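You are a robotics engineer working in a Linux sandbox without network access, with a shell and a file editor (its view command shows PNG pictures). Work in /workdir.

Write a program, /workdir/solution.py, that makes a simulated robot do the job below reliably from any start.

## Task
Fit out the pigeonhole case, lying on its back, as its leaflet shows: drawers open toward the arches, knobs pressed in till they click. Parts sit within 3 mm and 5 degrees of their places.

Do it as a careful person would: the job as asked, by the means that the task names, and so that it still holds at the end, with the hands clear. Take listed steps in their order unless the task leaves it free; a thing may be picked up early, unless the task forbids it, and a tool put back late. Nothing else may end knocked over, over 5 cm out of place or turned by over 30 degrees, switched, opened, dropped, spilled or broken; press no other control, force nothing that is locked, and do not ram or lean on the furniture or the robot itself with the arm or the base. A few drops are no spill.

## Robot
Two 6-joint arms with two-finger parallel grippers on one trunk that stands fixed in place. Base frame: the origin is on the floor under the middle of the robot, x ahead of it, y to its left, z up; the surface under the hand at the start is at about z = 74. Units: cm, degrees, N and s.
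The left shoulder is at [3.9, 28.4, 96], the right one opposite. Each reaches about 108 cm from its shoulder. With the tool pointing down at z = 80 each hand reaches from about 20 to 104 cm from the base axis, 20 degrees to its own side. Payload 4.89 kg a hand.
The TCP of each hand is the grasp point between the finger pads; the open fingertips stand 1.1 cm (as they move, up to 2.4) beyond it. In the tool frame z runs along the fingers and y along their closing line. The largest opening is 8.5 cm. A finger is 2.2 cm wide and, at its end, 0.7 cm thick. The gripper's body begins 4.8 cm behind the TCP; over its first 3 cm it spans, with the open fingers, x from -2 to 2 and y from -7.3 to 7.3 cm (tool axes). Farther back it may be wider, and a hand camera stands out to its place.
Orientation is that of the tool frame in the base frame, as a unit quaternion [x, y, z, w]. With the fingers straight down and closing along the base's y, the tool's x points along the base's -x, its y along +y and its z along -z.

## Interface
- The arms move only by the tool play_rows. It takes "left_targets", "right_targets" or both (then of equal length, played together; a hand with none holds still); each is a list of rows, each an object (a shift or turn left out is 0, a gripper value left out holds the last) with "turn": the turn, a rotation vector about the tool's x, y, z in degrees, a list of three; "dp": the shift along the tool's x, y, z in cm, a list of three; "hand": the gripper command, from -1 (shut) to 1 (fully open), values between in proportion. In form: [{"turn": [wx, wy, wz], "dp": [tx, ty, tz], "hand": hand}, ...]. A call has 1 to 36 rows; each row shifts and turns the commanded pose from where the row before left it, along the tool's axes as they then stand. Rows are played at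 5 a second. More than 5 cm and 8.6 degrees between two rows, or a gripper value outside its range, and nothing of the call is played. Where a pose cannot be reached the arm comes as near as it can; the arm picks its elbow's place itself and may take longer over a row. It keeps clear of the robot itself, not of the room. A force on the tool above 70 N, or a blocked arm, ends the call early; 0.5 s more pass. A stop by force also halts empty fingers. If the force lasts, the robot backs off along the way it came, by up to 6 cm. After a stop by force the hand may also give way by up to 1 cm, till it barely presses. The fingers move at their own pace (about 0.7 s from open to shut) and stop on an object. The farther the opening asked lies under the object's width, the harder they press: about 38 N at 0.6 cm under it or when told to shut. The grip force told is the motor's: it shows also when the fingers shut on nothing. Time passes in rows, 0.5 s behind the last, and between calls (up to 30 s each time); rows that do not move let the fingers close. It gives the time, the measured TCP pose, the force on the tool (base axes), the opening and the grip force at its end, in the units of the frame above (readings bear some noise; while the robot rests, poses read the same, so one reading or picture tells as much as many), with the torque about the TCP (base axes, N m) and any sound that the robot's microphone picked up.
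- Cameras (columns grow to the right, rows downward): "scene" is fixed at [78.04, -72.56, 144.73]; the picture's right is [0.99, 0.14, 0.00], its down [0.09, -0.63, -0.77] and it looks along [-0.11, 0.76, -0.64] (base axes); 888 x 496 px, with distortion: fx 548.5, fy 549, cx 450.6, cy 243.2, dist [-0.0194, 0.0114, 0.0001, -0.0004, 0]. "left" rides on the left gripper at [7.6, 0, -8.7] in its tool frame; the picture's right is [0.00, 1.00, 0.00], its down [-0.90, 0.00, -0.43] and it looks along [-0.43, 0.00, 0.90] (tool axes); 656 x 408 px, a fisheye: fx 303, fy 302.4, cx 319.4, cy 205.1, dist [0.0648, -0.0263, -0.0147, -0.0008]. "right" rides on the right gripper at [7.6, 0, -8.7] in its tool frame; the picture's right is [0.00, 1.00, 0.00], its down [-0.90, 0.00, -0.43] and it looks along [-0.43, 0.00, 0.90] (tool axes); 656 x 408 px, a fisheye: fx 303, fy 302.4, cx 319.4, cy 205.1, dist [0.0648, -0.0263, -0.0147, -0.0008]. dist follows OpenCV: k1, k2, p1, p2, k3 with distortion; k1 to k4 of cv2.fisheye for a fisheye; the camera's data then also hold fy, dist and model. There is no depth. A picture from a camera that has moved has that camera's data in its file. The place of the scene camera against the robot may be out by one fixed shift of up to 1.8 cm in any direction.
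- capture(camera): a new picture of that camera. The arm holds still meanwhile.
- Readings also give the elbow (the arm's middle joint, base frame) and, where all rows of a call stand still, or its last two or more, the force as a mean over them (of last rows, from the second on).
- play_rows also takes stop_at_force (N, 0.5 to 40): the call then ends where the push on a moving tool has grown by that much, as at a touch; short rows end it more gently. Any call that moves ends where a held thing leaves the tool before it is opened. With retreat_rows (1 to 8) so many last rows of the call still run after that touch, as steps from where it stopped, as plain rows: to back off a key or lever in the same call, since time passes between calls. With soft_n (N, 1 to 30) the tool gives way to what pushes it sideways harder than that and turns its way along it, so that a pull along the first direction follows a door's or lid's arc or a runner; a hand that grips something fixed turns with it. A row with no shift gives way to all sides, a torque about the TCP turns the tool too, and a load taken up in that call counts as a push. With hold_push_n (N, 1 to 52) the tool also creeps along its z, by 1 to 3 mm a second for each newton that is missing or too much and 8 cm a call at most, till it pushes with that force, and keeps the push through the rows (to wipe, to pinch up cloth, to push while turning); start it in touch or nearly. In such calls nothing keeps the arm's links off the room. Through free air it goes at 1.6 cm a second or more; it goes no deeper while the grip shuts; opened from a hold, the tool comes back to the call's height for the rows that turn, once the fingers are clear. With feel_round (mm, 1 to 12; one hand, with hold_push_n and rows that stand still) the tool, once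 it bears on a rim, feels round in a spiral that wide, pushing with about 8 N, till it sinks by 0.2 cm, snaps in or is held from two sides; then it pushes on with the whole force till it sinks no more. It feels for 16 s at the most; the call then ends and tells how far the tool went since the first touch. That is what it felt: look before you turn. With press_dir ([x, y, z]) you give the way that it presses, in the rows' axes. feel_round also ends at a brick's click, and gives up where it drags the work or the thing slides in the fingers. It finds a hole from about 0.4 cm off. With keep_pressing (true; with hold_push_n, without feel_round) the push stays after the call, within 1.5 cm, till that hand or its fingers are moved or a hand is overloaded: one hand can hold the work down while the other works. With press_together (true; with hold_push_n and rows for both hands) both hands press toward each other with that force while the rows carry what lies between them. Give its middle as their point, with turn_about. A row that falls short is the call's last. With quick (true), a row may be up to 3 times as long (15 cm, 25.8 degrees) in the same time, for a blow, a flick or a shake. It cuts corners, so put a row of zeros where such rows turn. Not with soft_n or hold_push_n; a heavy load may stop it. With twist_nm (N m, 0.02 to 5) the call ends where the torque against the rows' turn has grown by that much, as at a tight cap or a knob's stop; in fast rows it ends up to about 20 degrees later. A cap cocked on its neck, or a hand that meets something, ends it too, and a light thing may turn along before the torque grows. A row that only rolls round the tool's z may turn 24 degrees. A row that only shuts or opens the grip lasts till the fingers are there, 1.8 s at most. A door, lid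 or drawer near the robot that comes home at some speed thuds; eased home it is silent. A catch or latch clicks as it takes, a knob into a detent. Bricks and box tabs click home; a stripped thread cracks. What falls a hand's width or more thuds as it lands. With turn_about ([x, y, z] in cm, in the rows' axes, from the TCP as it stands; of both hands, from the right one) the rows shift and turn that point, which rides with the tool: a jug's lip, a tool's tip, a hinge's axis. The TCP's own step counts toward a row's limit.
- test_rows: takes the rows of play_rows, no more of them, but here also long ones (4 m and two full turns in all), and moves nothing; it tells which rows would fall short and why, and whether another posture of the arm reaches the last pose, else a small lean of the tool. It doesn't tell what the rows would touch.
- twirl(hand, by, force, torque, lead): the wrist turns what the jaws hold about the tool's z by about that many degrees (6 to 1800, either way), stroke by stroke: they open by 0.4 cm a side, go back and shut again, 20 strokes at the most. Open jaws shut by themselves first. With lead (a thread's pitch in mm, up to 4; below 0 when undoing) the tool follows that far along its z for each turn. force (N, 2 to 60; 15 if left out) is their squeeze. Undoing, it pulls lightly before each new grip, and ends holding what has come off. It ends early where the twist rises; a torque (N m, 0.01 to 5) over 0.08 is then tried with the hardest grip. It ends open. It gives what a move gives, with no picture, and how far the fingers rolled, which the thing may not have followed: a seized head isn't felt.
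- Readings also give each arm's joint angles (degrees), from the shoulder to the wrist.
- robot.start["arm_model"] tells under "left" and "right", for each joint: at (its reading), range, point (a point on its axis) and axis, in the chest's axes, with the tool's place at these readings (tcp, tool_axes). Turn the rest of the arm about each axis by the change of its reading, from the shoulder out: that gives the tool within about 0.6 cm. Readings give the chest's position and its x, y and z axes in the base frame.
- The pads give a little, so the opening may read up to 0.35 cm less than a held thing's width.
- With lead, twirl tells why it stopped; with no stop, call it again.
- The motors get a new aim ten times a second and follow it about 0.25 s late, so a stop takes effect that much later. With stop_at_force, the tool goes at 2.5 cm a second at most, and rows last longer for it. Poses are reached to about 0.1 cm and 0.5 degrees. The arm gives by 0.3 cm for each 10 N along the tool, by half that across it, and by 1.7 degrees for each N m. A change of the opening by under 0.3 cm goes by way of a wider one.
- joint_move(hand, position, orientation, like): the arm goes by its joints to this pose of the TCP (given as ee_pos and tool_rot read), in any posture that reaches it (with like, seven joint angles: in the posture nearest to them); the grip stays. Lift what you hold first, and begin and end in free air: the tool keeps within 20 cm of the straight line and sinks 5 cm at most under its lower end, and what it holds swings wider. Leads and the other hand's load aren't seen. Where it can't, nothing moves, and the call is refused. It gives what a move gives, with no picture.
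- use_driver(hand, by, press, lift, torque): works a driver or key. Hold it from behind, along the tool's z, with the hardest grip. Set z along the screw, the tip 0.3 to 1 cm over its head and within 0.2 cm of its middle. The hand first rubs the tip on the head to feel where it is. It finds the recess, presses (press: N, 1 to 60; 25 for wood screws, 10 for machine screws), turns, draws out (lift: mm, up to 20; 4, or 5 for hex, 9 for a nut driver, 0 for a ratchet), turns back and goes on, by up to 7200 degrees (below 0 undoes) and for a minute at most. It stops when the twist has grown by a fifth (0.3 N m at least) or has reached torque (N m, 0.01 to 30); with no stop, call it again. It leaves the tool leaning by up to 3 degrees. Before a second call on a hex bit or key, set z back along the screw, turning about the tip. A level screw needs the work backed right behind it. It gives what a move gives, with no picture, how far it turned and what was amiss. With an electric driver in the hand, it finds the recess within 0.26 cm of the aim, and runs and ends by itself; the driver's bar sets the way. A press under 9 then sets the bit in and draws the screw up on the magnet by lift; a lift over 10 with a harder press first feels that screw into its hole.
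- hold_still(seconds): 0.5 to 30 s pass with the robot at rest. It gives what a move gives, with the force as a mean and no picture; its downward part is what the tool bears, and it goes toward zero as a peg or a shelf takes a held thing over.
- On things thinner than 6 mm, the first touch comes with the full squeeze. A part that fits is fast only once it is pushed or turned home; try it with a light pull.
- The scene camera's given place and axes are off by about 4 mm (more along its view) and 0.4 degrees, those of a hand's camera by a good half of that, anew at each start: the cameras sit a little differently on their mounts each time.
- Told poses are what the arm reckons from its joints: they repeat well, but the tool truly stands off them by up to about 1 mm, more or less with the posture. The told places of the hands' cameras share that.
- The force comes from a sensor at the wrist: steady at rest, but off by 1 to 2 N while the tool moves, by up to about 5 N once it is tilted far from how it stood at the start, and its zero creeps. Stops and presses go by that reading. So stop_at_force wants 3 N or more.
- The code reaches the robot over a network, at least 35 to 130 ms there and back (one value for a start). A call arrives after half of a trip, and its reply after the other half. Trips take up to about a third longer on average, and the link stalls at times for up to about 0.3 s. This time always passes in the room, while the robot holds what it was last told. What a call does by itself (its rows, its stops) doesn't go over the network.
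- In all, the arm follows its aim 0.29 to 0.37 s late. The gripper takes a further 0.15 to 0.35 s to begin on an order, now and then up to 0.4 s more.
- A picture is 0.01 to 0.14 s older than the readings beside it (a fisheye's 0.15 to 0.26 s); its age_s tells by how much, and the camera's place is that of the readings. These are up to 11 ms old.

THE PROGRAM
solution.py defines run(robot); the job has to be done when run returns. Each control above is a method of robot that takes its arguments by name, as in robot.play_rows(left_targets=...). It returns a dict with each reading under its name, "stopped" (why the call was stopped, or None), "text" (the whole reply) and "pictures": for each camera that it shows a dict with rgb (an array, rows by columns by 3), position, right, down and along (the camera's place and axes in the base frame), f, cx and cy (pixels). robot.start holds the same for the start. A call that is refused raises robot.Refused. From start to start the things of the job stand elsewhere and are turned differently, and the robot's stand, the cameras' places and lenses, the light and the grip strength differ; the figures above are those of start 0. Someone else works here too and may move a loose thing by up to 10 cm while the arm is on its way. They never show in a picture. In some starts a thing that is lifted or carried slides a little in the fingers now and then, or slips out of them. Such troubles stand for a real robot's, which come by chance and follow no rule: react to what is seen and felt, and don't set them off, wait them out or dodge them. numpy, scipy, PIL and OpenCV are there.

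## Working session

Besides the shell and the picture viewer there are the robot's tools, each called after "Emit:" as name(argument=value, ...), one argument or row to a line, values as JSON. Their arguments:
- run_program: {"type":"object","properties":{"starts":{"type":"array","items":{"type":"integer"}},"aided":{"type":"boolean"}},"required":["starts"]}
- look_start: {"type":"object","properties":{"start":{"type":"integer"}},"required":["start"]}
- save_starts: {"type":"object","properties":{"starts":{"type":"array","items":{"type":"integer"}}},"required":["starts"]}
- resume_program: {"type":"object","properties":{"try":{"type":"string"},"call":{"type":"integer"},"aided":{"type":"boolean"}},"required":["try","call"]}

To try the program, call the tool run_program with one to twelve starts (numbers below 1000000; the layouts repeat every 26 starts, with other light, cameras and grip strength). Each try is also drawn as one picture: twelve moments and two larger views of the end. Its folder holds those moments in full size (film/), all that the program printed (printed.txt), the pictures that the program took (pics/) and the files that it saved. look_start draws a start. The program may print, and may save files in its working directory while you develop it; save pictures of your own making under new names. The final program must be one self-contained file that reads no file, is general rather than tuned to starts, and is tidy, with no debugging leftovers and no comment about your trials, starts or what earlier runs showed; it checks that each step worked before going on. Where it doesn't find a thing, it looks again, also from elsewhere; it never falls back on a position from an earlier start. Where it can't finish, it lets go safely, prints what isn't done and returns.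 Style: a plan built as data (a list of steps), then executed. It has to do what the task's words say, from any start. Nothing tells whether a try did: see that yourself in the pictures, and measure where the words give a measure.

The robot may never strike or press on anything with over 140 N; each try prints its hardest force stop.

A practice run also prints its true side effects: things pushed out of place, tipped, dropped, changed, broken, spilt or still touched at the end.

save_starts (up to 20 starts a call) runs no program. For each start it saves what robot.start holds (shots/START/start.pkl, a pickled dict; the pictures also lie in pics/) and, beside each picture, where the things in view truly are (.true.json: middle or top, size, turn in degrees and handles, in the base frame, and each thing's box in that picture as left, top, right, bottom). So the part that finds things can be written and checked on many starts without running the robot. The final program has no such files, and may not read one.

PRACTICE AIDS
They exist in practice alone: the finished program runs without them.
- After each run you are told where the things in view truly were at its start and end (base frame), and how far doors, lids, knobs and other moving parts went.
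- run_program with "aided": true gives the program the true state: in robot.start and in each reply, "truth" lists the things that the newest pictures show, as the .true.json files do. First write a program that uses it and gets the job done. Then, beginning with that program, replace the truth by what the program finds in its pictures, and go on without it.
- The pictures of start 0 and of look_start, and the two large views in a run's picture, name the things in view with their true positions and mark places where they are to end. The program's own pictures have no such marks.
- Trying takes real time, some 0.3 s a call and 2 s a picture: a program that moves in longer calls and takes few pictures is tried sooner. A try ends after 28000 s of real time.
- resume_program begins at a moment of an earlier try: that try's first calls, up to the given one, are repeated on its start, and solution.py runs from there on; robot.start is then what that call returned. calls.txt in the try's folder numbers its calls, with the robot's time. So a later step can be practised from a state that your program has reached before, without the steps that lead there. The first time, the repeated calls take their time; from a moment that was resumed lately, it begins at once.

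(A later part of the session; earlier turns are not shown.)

Emit:
run_program(
  starts=[26,27,29,31,36,39,40,42,44,46,49,50],
  aided=true,
)

```text
start 26: the program ran to its end; ended at 1770 s after 1151 calls; force stops 0; side effects: none; picture: runs/021_start26/film.png
truly, at the start (base frame, cm): pigeonhole case middle [64.9, 12.9, 79.2], turned -45.0 degrees; grooved divider middle [41.9, 37.0, 78.6], turned -45.0 degrees; grooved divider middle [45.3, 33.6, 78.6], turned -45.0 degrees; grooved divider middle [48.7, 30.2, 78.6], turned -45.0 degrees; shelf slat middle [79.7, -9.4, 78.6], turned -45.0 degrees; stamp drawer middle [28.6, 25.4, 78.2], turned -107.0 degrees; arched valance middle [46.8, 13.8, 74.4], turned 128.0 degrees; shelf slat middle [82.8, -6.3, 78.6], turned -45.0 degrees; stamp drawer middle [40.2, 9.5, 78.2], turned 38.0 degrees; arched valance middle [62.2, -15.7, 74.4], turned -10.0 degrees; shelf slat middle [85.9, -3.2, 78.6], turned -45.0 degrees; stamp drawer middle [33.9, 18.2, 78.2], turned -55.0 degrees; arched valance middle [59.2, -4.2, 74.4], turned -30.0 degrees; shelf slat middle [89.0, -0.1, 78.6], turned -45.0 degrees; stamp drawer middle [49.1, 1.0, 78.2], turned 127.0 degrees; arched valance middle [74.5, -9.1, 74.4], turned 137.0 degrees
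truly, at the end (base frame, cm): pigeonhole case middle [64.9, 12.9, 79.2], turned -45.0 degrees; grooved divider middle [59.0, 18.6, 79.0], turned -45.0 degrees; grooved divider middle [64.7, 12.7, 79.0], turned -45.0 degrees; grooved divider middle [70.5, 6.9, 79.0], turned -45.0 degrees; shelf slat middle [54.2, 19.6, 79.0], turned -45.0 degrees; stamp drawer middle [69.9, 0.4, 79.0], turned -45.0 degrees; arched valance middle [60.1, 25.4, 82.8], turned -45.0 degrees; shelf slat middle [60.0, 13.8, 79.0], turned -46.0 degrees; stamp drawer middle [58.3, 12.0, 79.0], turned -45.0 degrees; arched valance middle [77.5, 8.0, 82.8], turned -44.0 degrees; shelf slat middle [65.7, 7.9, 79.0], turned -45.0 degrees; stamp drawer middle [52.6, 17.8, 79.0], turned -44.0 degrees; arched valance middle [65.9, 19.6, 82.8], turned -45.0 degrees; shelf slat middle [71.5, 2.1, 79.0], turned -44.0 degrees; stamp drawer middle [64.2, 6.3, 79.0], turned -45.0 degrees; arched valance middle [71.6, 13.8, 82.8], turned -45.0 degrees

start 27: the program ran to its end; ended at 873 s after 513 calls; force stops 0; side effects: case divider2 is still touched; picture: runs/021_start27/film.png
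truly, at the start (base frame, cm): pigeonhole case middle [72.0, 5.8, 79.2], turned -45.0 degrees; grooved divider middle [49.0, 29.9, 78.6], turned -45.0 degrees; grooved divider middle [52.4, 26.5, 78.6], turned -45.0 degrees; grooved divider middle [55.8, 23.1, 78.6], turned -45.0 degrees; shelf slat middle [86.8, -16.5, 78.6], turned -45.0 degrees; stamp drawer middle [34.2, 12.1, 78.2], turned -36.0 degrees; arched valance middle [61.0, -14.6, 74.4], turned -9.0 degrees; shelf slat middle [89.9, -13.4, 78.6], turned -45.0 degrees; stamp drawer middle [43.1, 15.4, 78.2], turned 167.0 degrees; arched valance middle [56.9, -0.9, 74.4], turned 99.0 degrees; shelf slat middle [93.0, -10.3, 78.6], turned -45.0 degrees; stamp drawer middle [45.1, 4.5, 78.2], turned 137.0 degrees; arched valance middle [65.2, -9.0, 74.4], turned -42.0 degrees; shelf slat middle [96.1, -7.1, 78.6], turned -45.0 degrees; stamp drawer middle [78.6, 20.1, 78.2], turned -28.0 degrees; arched valance middle [74.6, -14.7, 74.4], turned -24.0 degrees
truly, at the end (base frame, cm): pigeonhole case middle [72.0, 5.8, 79.2], turned -45.0 degrees; grooved divider middle [66.1, 11.5, 79.0], turned -45.0 degrees; grooved divider middle [76.2, -1.7, 92.2], turned -44.0 degrees; grooved divider middle [55.8, 23.1, 78.6], turned -45.0 degrees; shelf slat middle [86.8, -16.5, 78.6], turned -45.0 degrees; stamp drawer middle [34.2, 12.1, 78.2], turned -36.0 degrees; arched valance middle [61.0, -14.6, 74.4], turned -9.0 degrees; shelf slat middle [89.9, -13.4, 78.6], turned -45.0 degrees; stamp drawer middle [43.1, 15.4, 78.2], turned 167.0 degrees; arched valance middle [56.9, -0.9, 74.4], turned 99.0 degrees; shelf slat middle [93.0, -10.3, 78.6], turned -45.0 degrees; stamp drawer middle [45.1, 4.5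, 78.2], turned 137.0 degrees; arched valance middle [65.2, -9.0, 74.4], turned -42.0 degrees; shelf slat middle [96.1, -7.1, 78.6], turned -45.0 degrees; stamp drawer middle [78.6, 20.1, 78.2], turned -28.0 degrees; arched valance middle [74.6, -14.7, 74.4], turned -24.0 degrees
EXC TypeError("can't multiply sequence by non-int of type 'numpy.bool'")

start 29: the program ran to its end; ended at 1790 s after 1179 calls; force stops 0; side effects: none; picture: runs/021_start29/film.png
truly, at the start (base frame, cm): pigeonhole case middle [67.9, 9.7, 79.2], turned -54.0 degrees; grooved divider middle [41.9, 29.9, 78.6], turned -45.0 degrees; grooved divider middle [45.3, 26.5, 78.6], turned -45.0 degrees; grooved divider middle [48.7, 23.1, 78.6], turned -45.0 degrees; shelf slat middle [79.7, -16.5, 78.6], turned -45.0 degrees; stamp drawer middle [29.3, 17.8, 78.2], turned -94.0 degrees; arched valance middle [54.8, -2.6, 74.4], turned 132.0 degrees; shelf slat middle [82.8, -13.4, 78.6], turned -45.0 degrees; stamp drawer middle [36.2, 11.3, 78.2], turned -123.0 degrees; arched valance middle [63.8, -23.3, 74.4], turned -126.0 degrees; shelf slat middle [85.9, -10.3, 78.6], turned -45.0 degrees; stamp drawer middle [45.8, 0.6, 78.2], turned 33.0 degrees; arched valance middle [61.0, -9.8, 74.4], turned -46.0 degrees; shelf slat middle [89.0, -7.1, 78.6], turned -45.0 degrees; stamp drawer middle [50.6, -10.5, 78.2], turned -13.0 degrees; arched valance middle [69.7, -18.7, 74.4], turned -54.0 degrees
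truly, at the end (base frame, cm): pigeonhole case middle [67.8, 9.7, 79.2], turned -54.0 degrees; grooved divider middle [62.8, 16.2, 79.0], turned -54.0 degrees; grooved divider middle [67.6, 9.6, 79.0], turned -54.0 degrees; grooved divider middle [72.4, 2.9, 79.0], turned -54.0 degrees; shelf slat middle [58.3, 18.0, 79.0], turned -55.0 degrees; stamp drawer middle [70.8, -3.2, 79.0], turned -54.0 degrees; arched valance middle [79.5, 2.9, 82.8], turned -54.0 degrees; shelf slat middle [63.1, 11.4, 79.0], turned -54.0 degrees; stamp drawer middle [61.2, 10.1, 79.0], turned -54.0 degrees; arched valance middle [74.6, 9.5, 82.8], turned -54.0 degrees; shelf slat middle [67.9, 4.7, 79.0], turned -54.0 degrees; stamp drawer middle [56.5, 16.7, 79.0], turned -54.0 degrees; arched valance middle [65.1, 22.9, 82.8], turned -55.0 degrees; shelf slat middle [72.7, -2.0, 79.0], turned -54.0 degrees; stamp drawer middle [66.0, 3.4, 79.0], turned -55.0 degrees; arched valance middle [69.8, 16.2, 82.8], turned -54.0 degrees

start 31: the program ran to its end; ended at 2023 s after 1220 calls; force stops 0; side effects: none; picture: runs/021_start31/film.png
truly, at the start (base frame, cm): pigeonhole case middle [63.9, 5.6, 79.2], turned -46.0 degrees; grooved divider middle [41.9, 29.9, 78.6], turned -45.0 degrees; grooved divider middle [45.3, 26.5, 78.6], turned -45.0 degrees; grooved divider middle [48.7, 23.1, 78.6], turned -45.0 degrees; shelf slat middle [79.7, -16.5, 78.6], turned -45.0 degrees; stamp drawer middle [44.8, -2.4, 78.2], turned 128.0 degrees; arched valance middle [77.0, 13.4, 74.4], turned -55.0 degrees; shelf slat middle [82.8, -13.4, 78.6], turned -45.0 degrees; stamp drawer middle [27.8, 17.7, 78.2], turned 87.0 degrees; arched valance middle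 [93.5, 0.5, 74.4], turned 150.0 degrees; shelf slat middle [85.9, -10.3, 78.6], turned -45.0 degrees; stamp drawer middle [38.2, 8.7, 78.2], turned -145.0 degrees; arched valance middle [69.0, 24.1, 74.4], turned 106.0 degrees; shelf slat middle [89.0, -7.1, 78.6], turned -45.0 degrees; stamp drawer middle [53.5, -8.6, 78.2], turned -49.0 degrees; arched valance middle [65.7, -14.9, 74.4], turned -36.0 degrees
truly, at the end (base frame, cm): pigeonhole case middle [63.9, 5.6, 79.2], turned -46.0 degrees; grooved divider middle [58.2, 11.4, 79.0], turned -46.0 degrees; grooved divider middle [63.8, 5.4, 79.0], turned -46.0 degrees; grooved divider middle [69.4, -0.6, 79.0], turned -46.0 degrees; shelf slat middle [53.4, 12.5, 79.0], turned -46.0 degrees; stamp drawer middle [68.8, -6.9, 79.0], turned -46.0 degrees; arched valance middle [75.3, 0.2, 77.7], turned -46.0 degrees; shelf slat middle [59.1, 6.6, 79.0], turned -46.0 degrees; stamp drawer middle [57.4, 4.9, 79.0], turned -46.0 degrees; arched valance middle [65.0, 12.3, 82.8], turned -46.0 degrees; shelf slat middle [70.4, -5.4, 79.0], turned 135.0 degrees; stamp drawer middle [51.6, 10.9, 79.0], turned -46.0 degrees; arched valance middle [59.4, 18.2, 82.8], turned -47.0 degrees; shelf slat middle [64.7, 0.6, 79.0], turned 133.0 degrees; stamp drawer middle [63.0, -1.0, 79.0], turned -46.0 degrees; arched valance middle [70.6, 6.3, 82.8], turned -47.0 degrees

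start 36: the program ran to its end; ended at 1733 s after 1152 calls; force stops 0; side effects: none; picture: runs/021_start36/film.png
truly, at the start (base frame, cm): pigeonhole case middle [50.0, -31.8, 79.2], turned -90.0 degrees; grooved divider middle [50.8, 1.5, 78.6], turned -90.0 degrees; grooved divider middle [50.8, -3.3, 78.6], turned -90.0 degrees; grooved divider middle [50.8, -8.1, 78.6], turned -90.0 degrees; shelf slat middle [44.7, -58.0, 78.6], turned -90.0 degrees; stamp drawer middle [33.9, -1.0, 78.2], turned -92.0 degrees; arched valance middle [29.2, -22.2, 74.4], turned 117.0 degrees; shelf slat middle [49.1, -58.0, 78.6], turned -90.0 degrees; stamp drawer middle [37.1, -14.8, 78.2], turned 75.0 degrees; arched valance middle [41.5, -73.8, 74.4], turned -18.0 degrees; shelf slat middle [53.5, -58.0, 78.6], turned -90.0 degrees; stamp drawer middle [27.6, -1.4, 78.2], turned 105.0 degrees; arched valance middle [35.9, -53.5, 74.4], turned 138.0 degrees; shelf slat middle [57.9, -58.0, 78.6], turned -90.0 degrees; stamp drawer middle [27.7, -11.2, 78.2], turned -110.0 degrees; arched valance middle [34.4, -39.4, 74.4], turned 121.0 degrees
truly, at the end (base frame, cm): pigeonhole case middle [50.0, -31.8, 79.2], turned -90.0 degrees; grooved divider middle [49.9, -23.6, 79.0], turned -90.0 degrees; grooved divider middle [49.8, -31.8, 79.0], turned -90.0 degrees; grooved divider middle [49.8, -40.0, 79.0], turned -90.0 degrees; shelf slat middle [47.2, -19.5, 79.0], turned -90.0 degrees; stamp drawer middle [44.7, -27.7, 79.0], turned -90.0 degrees; arched valance middle [55.4, -27.6, 82.8], turned -90.0 degrees; shelf slat middle [47.2, -27.7, 79.0], turned -91.0 degrees; stamp drawer middle [44.7, -19.4, 79.0], turned -90.0 degrees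; arched valance middle [55.4, -35.9, 82.8], turned -90.0 degrees; shelf slat middle [47.1, -35.9, 79.0], turned -90.0 degrees; stamp drawer middle [44.7, -44.0, 79.0], turned -90.0 degrees; arched valance middle [55.5, -44.1, 82.8], turned -89.0 degrees; shelf slat middle [47.1, -44.0, 79.0], turned -90.0 degrees; stamp drawer middle [44.7, -35.8, 79.0], turned -90.0 degrees; arched valance middle [55.5, -19.5, 82.8], turned -90.0 degrees

start 39: the program ran to its end; ended at 1880 s after 1170 calls; force stops 0; side effects: none; picture: runs/021_start39/film.png
truly, at the start (base frame, cm): pigeonhole case middle [55.0, -31.8, 79.2], turned -90.0 degrees; grooved divider middle [55.8, 1.5, 78.6], turned -90.0 degrees; grooved divider middle [55.8, -3.3, 78.6], turned -90.0 degrees; grooved divider middle [55.8, -8.1, 78.6], turned -90.0 degrees; shelf slat middle [49.7, -58.0, 78.6], turned -90.0 degrees; stamp drawer middle [39.4, -0.8, 78.2], turned 179.0 degrees; arched valance middle [33.8, -37.6, 74.4], turned 144.0 degrees; shelf slat middle [54.1, -58.0, 78.6], turned -90.0 degrees; stamp drawer middle [41.7, -9.6, 78.2], turned 166.0 degrees; arched valance middle [36.8, -52.7, 74.4], turned -93.0 degrees; shelf slat middle [58.5, -58.0, 78.6], turned -90.0 degrees; stamp drawer middle [70.8, -32.0, 78.2], turned -55.0 degrees; arched valance middle [41.1, -40.6, 74.4], turned -88.0 degrees; shelf slat middle [62.9, -58.0, 78.6], turned -90.0 degrees; stamp drawer middle [38.7, -25.5, 78.2], turned 147.0 degrees; arched valance middle [44.3, -52.2, 74.4], turned 12.0 degrees
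truly, at the end (base frame, cm): pigeonhole case middle [55.0, -31.8, 79.2], turned -90.0 degrees; grooved divider middle [54.8, -23.6, 79.0], turned -90.0 degrees; grooved divider middle [54.8, -31.8, 79.0], turned -90.0 degrees; grooved divider middle [54.8, -40.0, 79.0], turned -90.0 degrees; shelf slat middle [52.1, -19.4, 79.0], turned -90.0 degrees; stamp drawer middle [49.8, -35.9, 79.0], turned -90.0 degrees; arched valance middle [60.5, -44.1, 82.8], turned -89.0 degrees; shelf slat middle [52.2, -27.7, 79.0], turned -90.0 degrees; stamp drawer middle [49.9, -19.5, 79.0], turned -90.0 degrees; arched valance middle [60.4, -27.7, 82.8], turned -90.0 degrees; shelf slat middle [52.2, -35.9, 79.0], turned -90.0 degrees; stamp drawer middle [49.8, -44.1, 79.0], turned -90.0 degrees; arched valance middle [60.5, -19.5, 82.8], turned -91.0 degrees; shelf slat middle [52.2, -44.1, 79.0], turned -90.0 degrees; stamp drawer middle [49.7, -27.7, 79.0], turned -90.0 degrees; arched valance middle [60.4, -35.9, 82.8], turned -91.0 degrees

start 40: the program ran to its end; ended at 2028 s after 1218 calls; force stops 0; side effects: none; picture: runs/021_start40/film.png
truly, at the start (base frame, cm): pigeonhole case middle [72.0, 5.8, 79.2], turned -45.0 degrees; grooved divider middle [49.0, 29.9, 78.6], turned -45.0 degrees; grooved divider middle [52.4, 26.5, 78.6], turned -45.0 degrees; grooved divider middle [55.8, 23.1, 78.6], turned -45.0 degrees; shelf slat middle [86.8, -16.5, 78.6], turned -45.0 degrees; stamp drawer middle [39.8, 15.3, 78.2], turned -19.0 degrees; arched valance middle [66.7, -16.3, 74.4], turned -34.0 degrees; shelf slat middle [89.9, -13.4, 78.6], turned -45.0 degrees; stamp drawer middle [48.2, 5.2, 78.2], turned -118.0 degrees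; arched valance middle [105.7, -29.0, 74.4], turned 97.0 degrees; shelf slat middle [93.0, -10.3, 78.6], turned -45.0 degrees; stamp drawer middle [58.3, 0.4, 78.2], turned 129.0 degrees; arched valance middle [70.7, -11.2, 74.4], turned -45.0 degrees; shelf slat middle [96.1, -7.1, 78.6], turned -45.0 degrees; stamp drawer middle [54.7, -8.4, 78.2], turned -172.0 degrees; arched valance middle [72.5, -24.2, 74.4], turned -2.0 degrees
truly, at the end (base frame, cm): pigeonhole case middle [72.0, 5.8, 79.2], turned -45.0 degrees; grooved divider middle [66.1, 11.5, 79.0], turned -45.0 degrees; grooved divider middle [71.9, 5.7, 79.0], turned -45.0 degrees; grooved divider middle [77.7, -0.1, 79.0], turned -45.0 degrees; shelf slat middle [61.2, 12.5, 79.0], turned -45.0 degrees; stamp drawer middle [71.2, -0.8, 79.0], turned -45.0 degrees; arched valance middle [78.7, 6.8, 82.8], turned -45.0 degrees; shelf slat middle [67.1, 6.7, 79.0], turned -45.0 degrees; stamp drawer middle [65.4, 5.2, 79.0], turned -45.0 degrees; arched valance middle [84.5, 0.9, 82.8], turned -45.0 degrees; shelf slat middle [72.9, 0.9, 79.0], turned -45.0 degrees; stamp drawer middle [59.6, 10.9, 79.0], turned -45.0 degrees; arched valance middle [67.2, 18.4, 82.8], turned -45.0 degrees; shelf slat middle [78.7, -4.9, 79.0], turned -45.0 degrees; stamp drawer middle [77.0, -6.7, 79.0], turned -45.0 degrees; arched valance middle [72.9, 12.6, 82.8], turned -45.0 degrees

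start 42: the program ran to its end; ended at 1867 s after 1180 calls; force stops 0; side effects: none; picture: runs/021_start42/film.png
truly, at the start (base frame, cm): pigeonhole case middle [69.7, 21.5, 79.2], turned 119.0 degrees; grooved divider middle [45.5, 40.5, 78.6], turned -45.0 degrees; grooved divider middle [48.9, 37.1, 78.6], turned -45.0 degrees; grooved divider middle [52.3, 33.7, 78.6], turned -45.0 degrees; shelf slat middle [83.2, -5.9, 78.6], turned -45.0 degrees; stamp drawer middle [37.1, 30.5, 78.2], turned -37.0 degrees; arched valance middle [49.6, 4.3, 74.4], turned -40.0 degrees; shelf slat middle [86.3, -2.8, 78.6], turned -45.0 degrees; stamp drawer middle [33.3, 22.4, 78.2], turned 115.0 degrees; arched valance middle [70.9, -10.8, 74.4], turned -47.0 degrees; shelf slat middle [89.4, 0.4, 78.6], turned -45.0 degrees; stamp drawer middle [42.3, 15.1, 78.2], turned 92.0 degrees; arched valance middle [62.0, -5.1, 74.4], turned -177.0 degrees; shelf slat middle [92.6, 3.5, 78.6], turned -45.0 degrees; stamp drawer middle [52.5, 10.6, 78.2], turned -63.0 degrees; arched valance middle [68.8, -1.6, 74.4], turned -51.0 degrees
truly, at the end (base frame, cm): pigeonhole case middle [69.7, 21.5, 79.2], turned 119.0 degrees; grooved divider middle [73.8, 14.5, 79.0], turned 119.0 degrees; grooved divider middle [69.9, 21.7, 79.0], turned 120.0 degrees; grooved divider middle [65.8, 28.8, 79.0], turned 119.0 degrees; shelf slat middle [78.2, 12.2, 79.0], turned 120.0 degrees; stamp drawer middle [68.1, 34.8, 79.0], turned 119.0 degrees; arched valance middle [67.0, 15.3, 82.8], turned 119.0 degrees; shelf slat middle [74.2, 19.3, 79.0], turned 118.0 degrees; stamp drawer middle [80.1, 13.3, 79.0], turned 120.0 degrees; arched valance middle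 [62.9, 22.4, 82.8], turned 120.0 degrees; shelf slat middle [70.2, 26.5, 79.0], turned 120.0 degrees; stamp drawer middle [76.2, 20.5, 79.0], turned 120.0 degrees; arched valance middle [58.9, 29.6, 82.8], turned 120.0 degrees; shelf slat middle [66.1, 33.7, 79.0], turned 119.0 degrees; stamp drawer middle [72.2, 27.6, 79.0], turned 120.0 degrees; arched valance middle [71.0, 8.1, 82.8], turned 120.0 degrees

start 44: the program ran to its end; ended at 2152 s after 1262 calls; force stops 0; side effects: none; picture: runs/021_start44/film.png
truly, at the start (base frame, cm): pigeonhole case middle [69.7, 2.7, 79.2], turned 149.0 degrees; grooved divider middle [41.9, 22.8, 78.6], turned -45.0 degrees; grooved divider middle [45.3, 19.4, 78.6], turned -45.0 degrees; grooved divider middle [48.7, 16.1, 78.6], turned -45.0 degrees; shelf slat middle [79.7, -23.5, 78.6], turned -45.0 degrees; stamp drawer middle [27.7, 7.6, 78.2], turned 163.0 degrees; arched valance middle [49.9, -18.2, 74.4], turned 133.0 degrees; shelf slat middle [82.8, -20.4, 78.6], turned -45.0 degrees; stamp drawer middle [37.4, 1.4, 78.2], turned -117.0 degrees; arched valance middle [66.1, -28.5, 74.4], turned 6.0 degrees; shelf slat middle [85.9, -17.3, 78.6], turned -45.0 degrees; stamp drawer middle [43.2, -7.4, 78.2], turned -128.0 degrees; arched valance middle [58.1, -15.9, 74.4], turned -11.0 degrees; shelf slat middle [89.0, -14.2, 78.6], turned -45.0 degrees; stamp drawer middle [53.9, -7.3, 78.2], turned -44.0 degrees; arched valance middle [74.1, -24.6, 74.4], turned 153.0 degrees
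truly, at the end (base frame, cm): pigeonhole case middle [69.7, 2.7, 79.2], turned 149.0 degrees; grooved divider middle [76.8, -1.5, 79.0], turned 149.0 degrees; grooved divider middle [69.8, 2.8, 79.0], turned 149.0 degrees; grooved divider middle [62.8, 7.1, 79.0], turned 149.0 degrees; shelf slat middle [81.7, -1.3, 79.0], turned 149.0 degrees; stamp drawer middle [82.9, 0.7, 79.0], turned 149.0 degrees; arched valance middle [56.4, 4.3, 82.8], turned 149.0 degrees; shelf slat middle [74.7, 3.0, 79.0], turned 148.0 degrees; stamp drawer middle [61.8, 13.5, 79.0], turned 150.0 degrees; arched valance middle [70.4, -4.1, 82.8], turned 149.0 degrees; shelf slat middle [67.7, 7.2, 79.0], turned 149.0 degrees; stamp drawer middle [68.8, 9.2, 79.0], turned 149.0 degrees; arched valance middle [77.4, -8.4, 82.8], turned 149.0 degrees; shelf slat middle [60.7, 11.5, 79.0], turned 149.0 degrees; stamp drawer middle [75.9, 5.0, 79.0], turned 149.0 degrees; arched valance middle [63.4, 0.1, 82.8], turned 149.0 degrees

start 46: the program ran to its end; ended at 1865 s after 1118 calls; force stops 0; side effects: none; picture: runs/021_start46/film.png
truly, at the start (base frame, cm): pigeonhole case middle [74.0, 17.9, 79.2], turned 144.0 degrees; grooved divider middle [45.5, 40.5, 78.6], turned -45.0 degrees; grooved divider middle [48.9, 37.1, 78.6], turned -45.0 degrees; grooved divider middle [52.3, 33.7, 78.6], turned -45.0 degrees; shelf slat middle [83.2, -5.9, 78.6], turned -45.0 degrees; stamp drawer middle [42.7, 20.6, 78.2], turned -66.0 degrees; arched valance middle [64.0, -2.4, 74.4], turned 72.0 degrees; shelf slat middle [86.3, -2.8, 78.6], turned -45.0 degrees; stamp drawer middle [37.2, 14.7, 78.2], turned -27.0 degrees; arched valance middle [74.4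, -22.5, 74.4], turned -39.0 degrees; shelf slat middle [89.4, 0.4, 78.6], turned -45.0 degrees; stamp drawer middle [31.3, 29.6, 78.2], turned -175.0 degrees; arched valance middle [59.9, 5.4, 74.4], turned -7.0 degrees; shelf slat middle [92.6, 3.5, 78.6], turned -45.0 degrees; stamp drawer middle [49.2, 12.2, 78.2], turned -41.0 degrees; arched valance middle [90.5, -21.3, 74.4], turned 44.0 degrees
truly, at the end (base frame, cm): pigeonhole case middle [74.0, 17.9, 79.2], turned 144.0 degrees; grooved divider middle [80.8, 13.3, 79.0], turned 144.0 degrees; grooved divider middle [74.1, 18.1, 79.0], turned 144.0 degrees; grooved divider middle [67.4, 22.9, 79.0], turned 144.0 degrees; shelf slat middle [85.7, 13.1, 79.0], turned -36.0 degrees; stamp drawer middle [73.7, 24.6, 79.0], turned 145.0 degrees; arched valance middle [80.8, 6.3, 82.8], turned 144.0 degrees; shelf slat middle [79.0, 17.9, 79.0], turned 144.0 degrees; stamp drawer middle [80.4, 19.7, 79.0], turned 144.0 degrees; arched valance middle [67.4, 15.9, 82.8], turned 144.0 degrees; shelf slat middle [72.3, 22.7, 79.0], turned 145.0 degrees; stamp drawer middle [67.1, 29.4, 79.0], turned 145.0 degrees; arched valance middle [74.2, 11.2, 82.8], turned 144.0 degrees; shelf slat middle [65.7, 27.5, 79.0], turned 144.0 degrees; stamp drawer middle [87.1, 14.9, 79.0], turned 145.0 degrees; arched valance middle [60.8, 20.7, 82.8], turned 144.0 degrees

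start 49: the program ran to its end; ended at 1836 s after 1142 calls; force stops 0; side effects: case knob3 is still touched; picture: runs/021_start49/film.png
truly, at the start (base frame, cm): pigeonhole case middle [68.4, 9.3, 79.2], turned -45.0 degrees; grooved divider middle [45.5, 33.4, 78.6], turned -45.0 degrees; grooved divider middle [48.9, 30.1, 78.6], turned -45.0 degrees; grooved divider middle [52.3, 26.7, 78.6], turned -45.0 degrees; shelf slat middle [83.2, -12.9, 78.6], turned -45.0 degrees; stamp drawer middle [37.5, 15.0, 78.2], turned 125.0 degrees; arched valance middle [60.0, -11.9, 74.4], turned -22.0 degrees; shelf slat middle [86.3, -9.8, 78.6], turned -45.0 degrees; stamp drawer middle [33.6, 24.1, 78.2], turned 65.0 degrees; arched valance middle [65.5, -20.2, 74.4], turned -28.0 degrees; shelf slat middle [89.4, -6.7, 78.6], turned -45.0 degrees; stamp drawer middle [44.2, 5.9, 78.2], turned 113.0 degrees; arched valance middle [65.0, -6.8, 74.4], turned -41.0 degrees; shelf slat middle [92.6, -3.6, 78.6], turned -45.0 degrees; stamp drawer middle [55.5, -2.1, 78.2], turned 133.0 degrees; arched valance middle [71.4, -15.0, 74.4], turned 3.0 degrees
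truly, at the end (base frame, cm): pigeonhole case middle [68.4, 9.3, 79.2], turned -45.0 degrees; grooved divider middle [62.4, 15.0, 79.0], turned -45.0 degrees; grooved divider middle [68.3, 9.2, 79.0], turned -45.0 degrees; grooved divider middle [74.1, 3.4, 79.0], turned -45.0 degrees; shelf slat middle [57.7, 16.0, 79.0], turned -46.0 degrees; stamp drawer middle [67.6, 2.7, 79.0], turned -45.0 degrees; arched valance middle [60.0, -11.9, 74.4], turned -22.0 degrees; shelf slat middle [63.5, 10.2, 79.0], turned -45.0 degrees; stamp drawer middle [73.6, -3.0, 79.0], turned -45.0 degrees; arched valance middle [65.5, -20.2, 74.4], turned -28.0 degrees; shelf slat middle [69.3, 4.4, 79.0], turned -45.0 degrees; stamp drawer middle [61.9, 8.5, 79.0], turned -45.0 degrees; arched valance middle [65.0, -6.8, 74.4], turned -41.0 degrees; shelf slat middle [75.1, -1.4, 79.0], turned -45.0 degrees; stamp drawer middle [56.0, 14.3, 79.0], turned -45.0 degrees; arched valance middle [71.4, -15.0, 74.4], turned 3.0 degrees
EXC TypeError("can't multiply sequence by non-int of type 'numpy.bool'")

start 50: the program ran to its end; ended at 2081 s after 1239 calls; force stops 0; side effects: none; picture: runs/021_start50/film.png
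truly, at the start (base frame, cm): pigeonhole case middle [72.8, 0.0, 79.2], turned 140.0 degrees; grooved divider middle [45.5, 19.3, 78.6], turned -45.0 degrees; grooved divider middle [48.9, 15.9, 78.6], turned -45.0 degrees; grooved divider middle [52.3, 12.5, 78.6], turned -45.0 degrees; shelf slat middle [83.2, -27.1, 78.6], turned -45.0 degrees; stamp drawer middle [44.0, 2.6, 78.2], turned 146.0 degrees; arched valance middle [61.7, -26.4, 74.4], turned -85.0 degrees; shelf slat middle [86.3, -24.0, 78.6], turned -45.0 degrees; stamp drawer middle [38.2, -4.3, 78.2], turned -137.0 degrees; arched valance middle [68.8, -34.7, 74.4], turned -110.0 degrees; shelf slat middle [89.4, -20.9, 78.6], turned -45.0 degrees; stamp drawer middle [42.4, -8.9, 78.2], turned -139.0 degrees; arched valance middle [50.0, -12.2, 74.4], turned -141.0 degrees; shelf slat middle [92.6, -17.7, 78.6], turned -45.0 degrees; stamp drawer middle [54.4, -17.2, 78.2], turned 63.0 degrees; arched valance middle [69.4, -24.9, 74.4], turned -49.0 degrees
truly, at the end (base frame, cm): pigeonhole case middle [72.8, 0.0, 79.2], turned 140.0 degrees; grooved divider middle [72.8, 0.1, 79.0], turned 140.0 degrees; grooved divider middle [66.5, 5.4, 79.0], turned 140.0 degrees; grooved divider middle [79.2, -5.2, 79.0], turned 140.0 degrees; shelf slat middle [84.0, -5.7, 79.0], turned 140.0 degrees; stamp drawer middle [72.9, 6.7, 79.0], turned 140.0 degrees; arched valance middle [78.6, -12.1, 82.8], turned 140.0 degrees; shelf slat middle [77.7, -0.5, 79.0], turned 141.0 degrees; stamp drawer middle [79.3, 1.3, 79.0], turned 141.0 degrees; arched valance middle [72.4, -6.8, 82.8], turned 140.0 degrees; shelf slat middle [71.4, 4.7, 79.0], turned 140.0 degrees; stamp drawer middle [66.7,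 11.9, 79.0], turned 140.0 degrees; arched valance middle [59.8, 3.7, 82.8], turned 140.0 degrees; shelf slat middle [65.2, 10.1, 79.0], turned 139.0 degrees; stamp drawer middle [85.5, -4.0, 79.0], turned 140.0 degrees; arched valance middle [66.1, -1.6, 82.8], turned 140.0 degrees
```

```bash
cd /workdir; ls; ls src dev runs; wc -l src/*.py
```

```text
__pycache__
dev
layouts.txt
pics
plotlay.py
runs
shots
solution.py
src
start0
dev:
base.py
cal0.npy
cal0l.npy
cal0r.npy
collect.py
drops.pkl
e1.py
e2.py
exp1.py
exp2.py
found0.pkl
found1.pkl
found10.pkl
found11.pkl
found12.pkl
found13.pkl
found14.pkl
found15.pkl
found16.pkl
found17.pkl
found18.pkl
found19.pkl
found2.pkl
found20.pkl
found21.pkl
found22.pkl
found23.pkl
found24.pkl
found3.pkl
found4.pkl
found5.pkl
found6.pkl
found7.pkl
found8.pkl
found9.pkl
held.pkl
hook.py
lib.py
lines.py
m1.py
m2.py
mk.sh
mont.py
nt.sh
old_fitter.py
ortho.py
rum.py
rum0.pkl
rum10.pkl
rum16.pkl
rum20.pkl
rum5.pkl
src_018
src_019
src_020
src_021
sub.py
t1.py
t10.py
t11.py
t12.py
t13.py
t14.py
t15.py
t16.py
t17.py
t18.py
t19.py
t2.py
t20.py
t21.py
t22.py
t23.py
t24.py
t25.py
t26.py
t27.py
t28.py
t29.py
t3.py
t30.py
t31.py
t32.py
t33.py
t34.py
t35.py
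t36.py
t37.py
t38.py
t39.py
t4.py
t40.py
t41.py
t42.py
t43.py
t44.py
t45.py
t46.py
t47.py
t48.py
t49.py
t5.py
t50.py
t51.py
t52.py
t53.py
t54.py
t55.py
t56.py
t57.py
t58.py
t59.py
t6.py
t60.py
t61.py
t7.py
t8.py
t9.py
w.sh

runs:
003_start4
004_start0
005_start0
006_start0
007_start0
008_start0
009_start0
010_start0
010_start7
011_start0
011_start6
012_start1
012_start10
012_start11
012_start12
012_start13
012_start2
012_start3
012_start4
012_start5
012_start7
012_start8
012_start9
013_start14
013_start15
013_start16
013_start17
013_start18
013_start19
013_start20
013_start21
013_start22
013_start23
013_start24
013_start8
014_start0
014_start3
014_start6
015_start0
016_start0
017_start0
017_start3
017_start5
017_start6
018_start0
018_start1
018_start15
018_start3
018_start6
018_start9
019_start11
019_start12
019_start15
019_start17
019_start19
019_start2
019_start21
019_start22
019_start25
019_start4
019_start7
019_start8
020_start0
020_start10
020_start12
020_start13
020_start16
020_start18
020_start19
020_start20
020_start22
020_start23
020_start4
020_start5
021_start26
021_start27
021_start29
021_start31
021_start36
021_start39
021_start40
021_start42
021_start44
021_start46
021_start49
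021_start50

src:
00_head.py
10_geometry.py
20_arm.py
30_view.py
40_shapes.py
45_rods.py
50_parts.py
60_bench.py
70_finder.py
75_planner.py
80_fitter.py
   24 src/00_head.py
  111 src/10_geometry.py
  190 src/20_arm.py
  187 src/30_view.py
  196 src/40_shapes.py
   68 src/45_rods.py
  196 src/50_parts.py
  211 src/60_bench.py
  184 src/70_finder.py
  158 src/75_planner.py
  359 src/80_fitter.py
 1884 total
```

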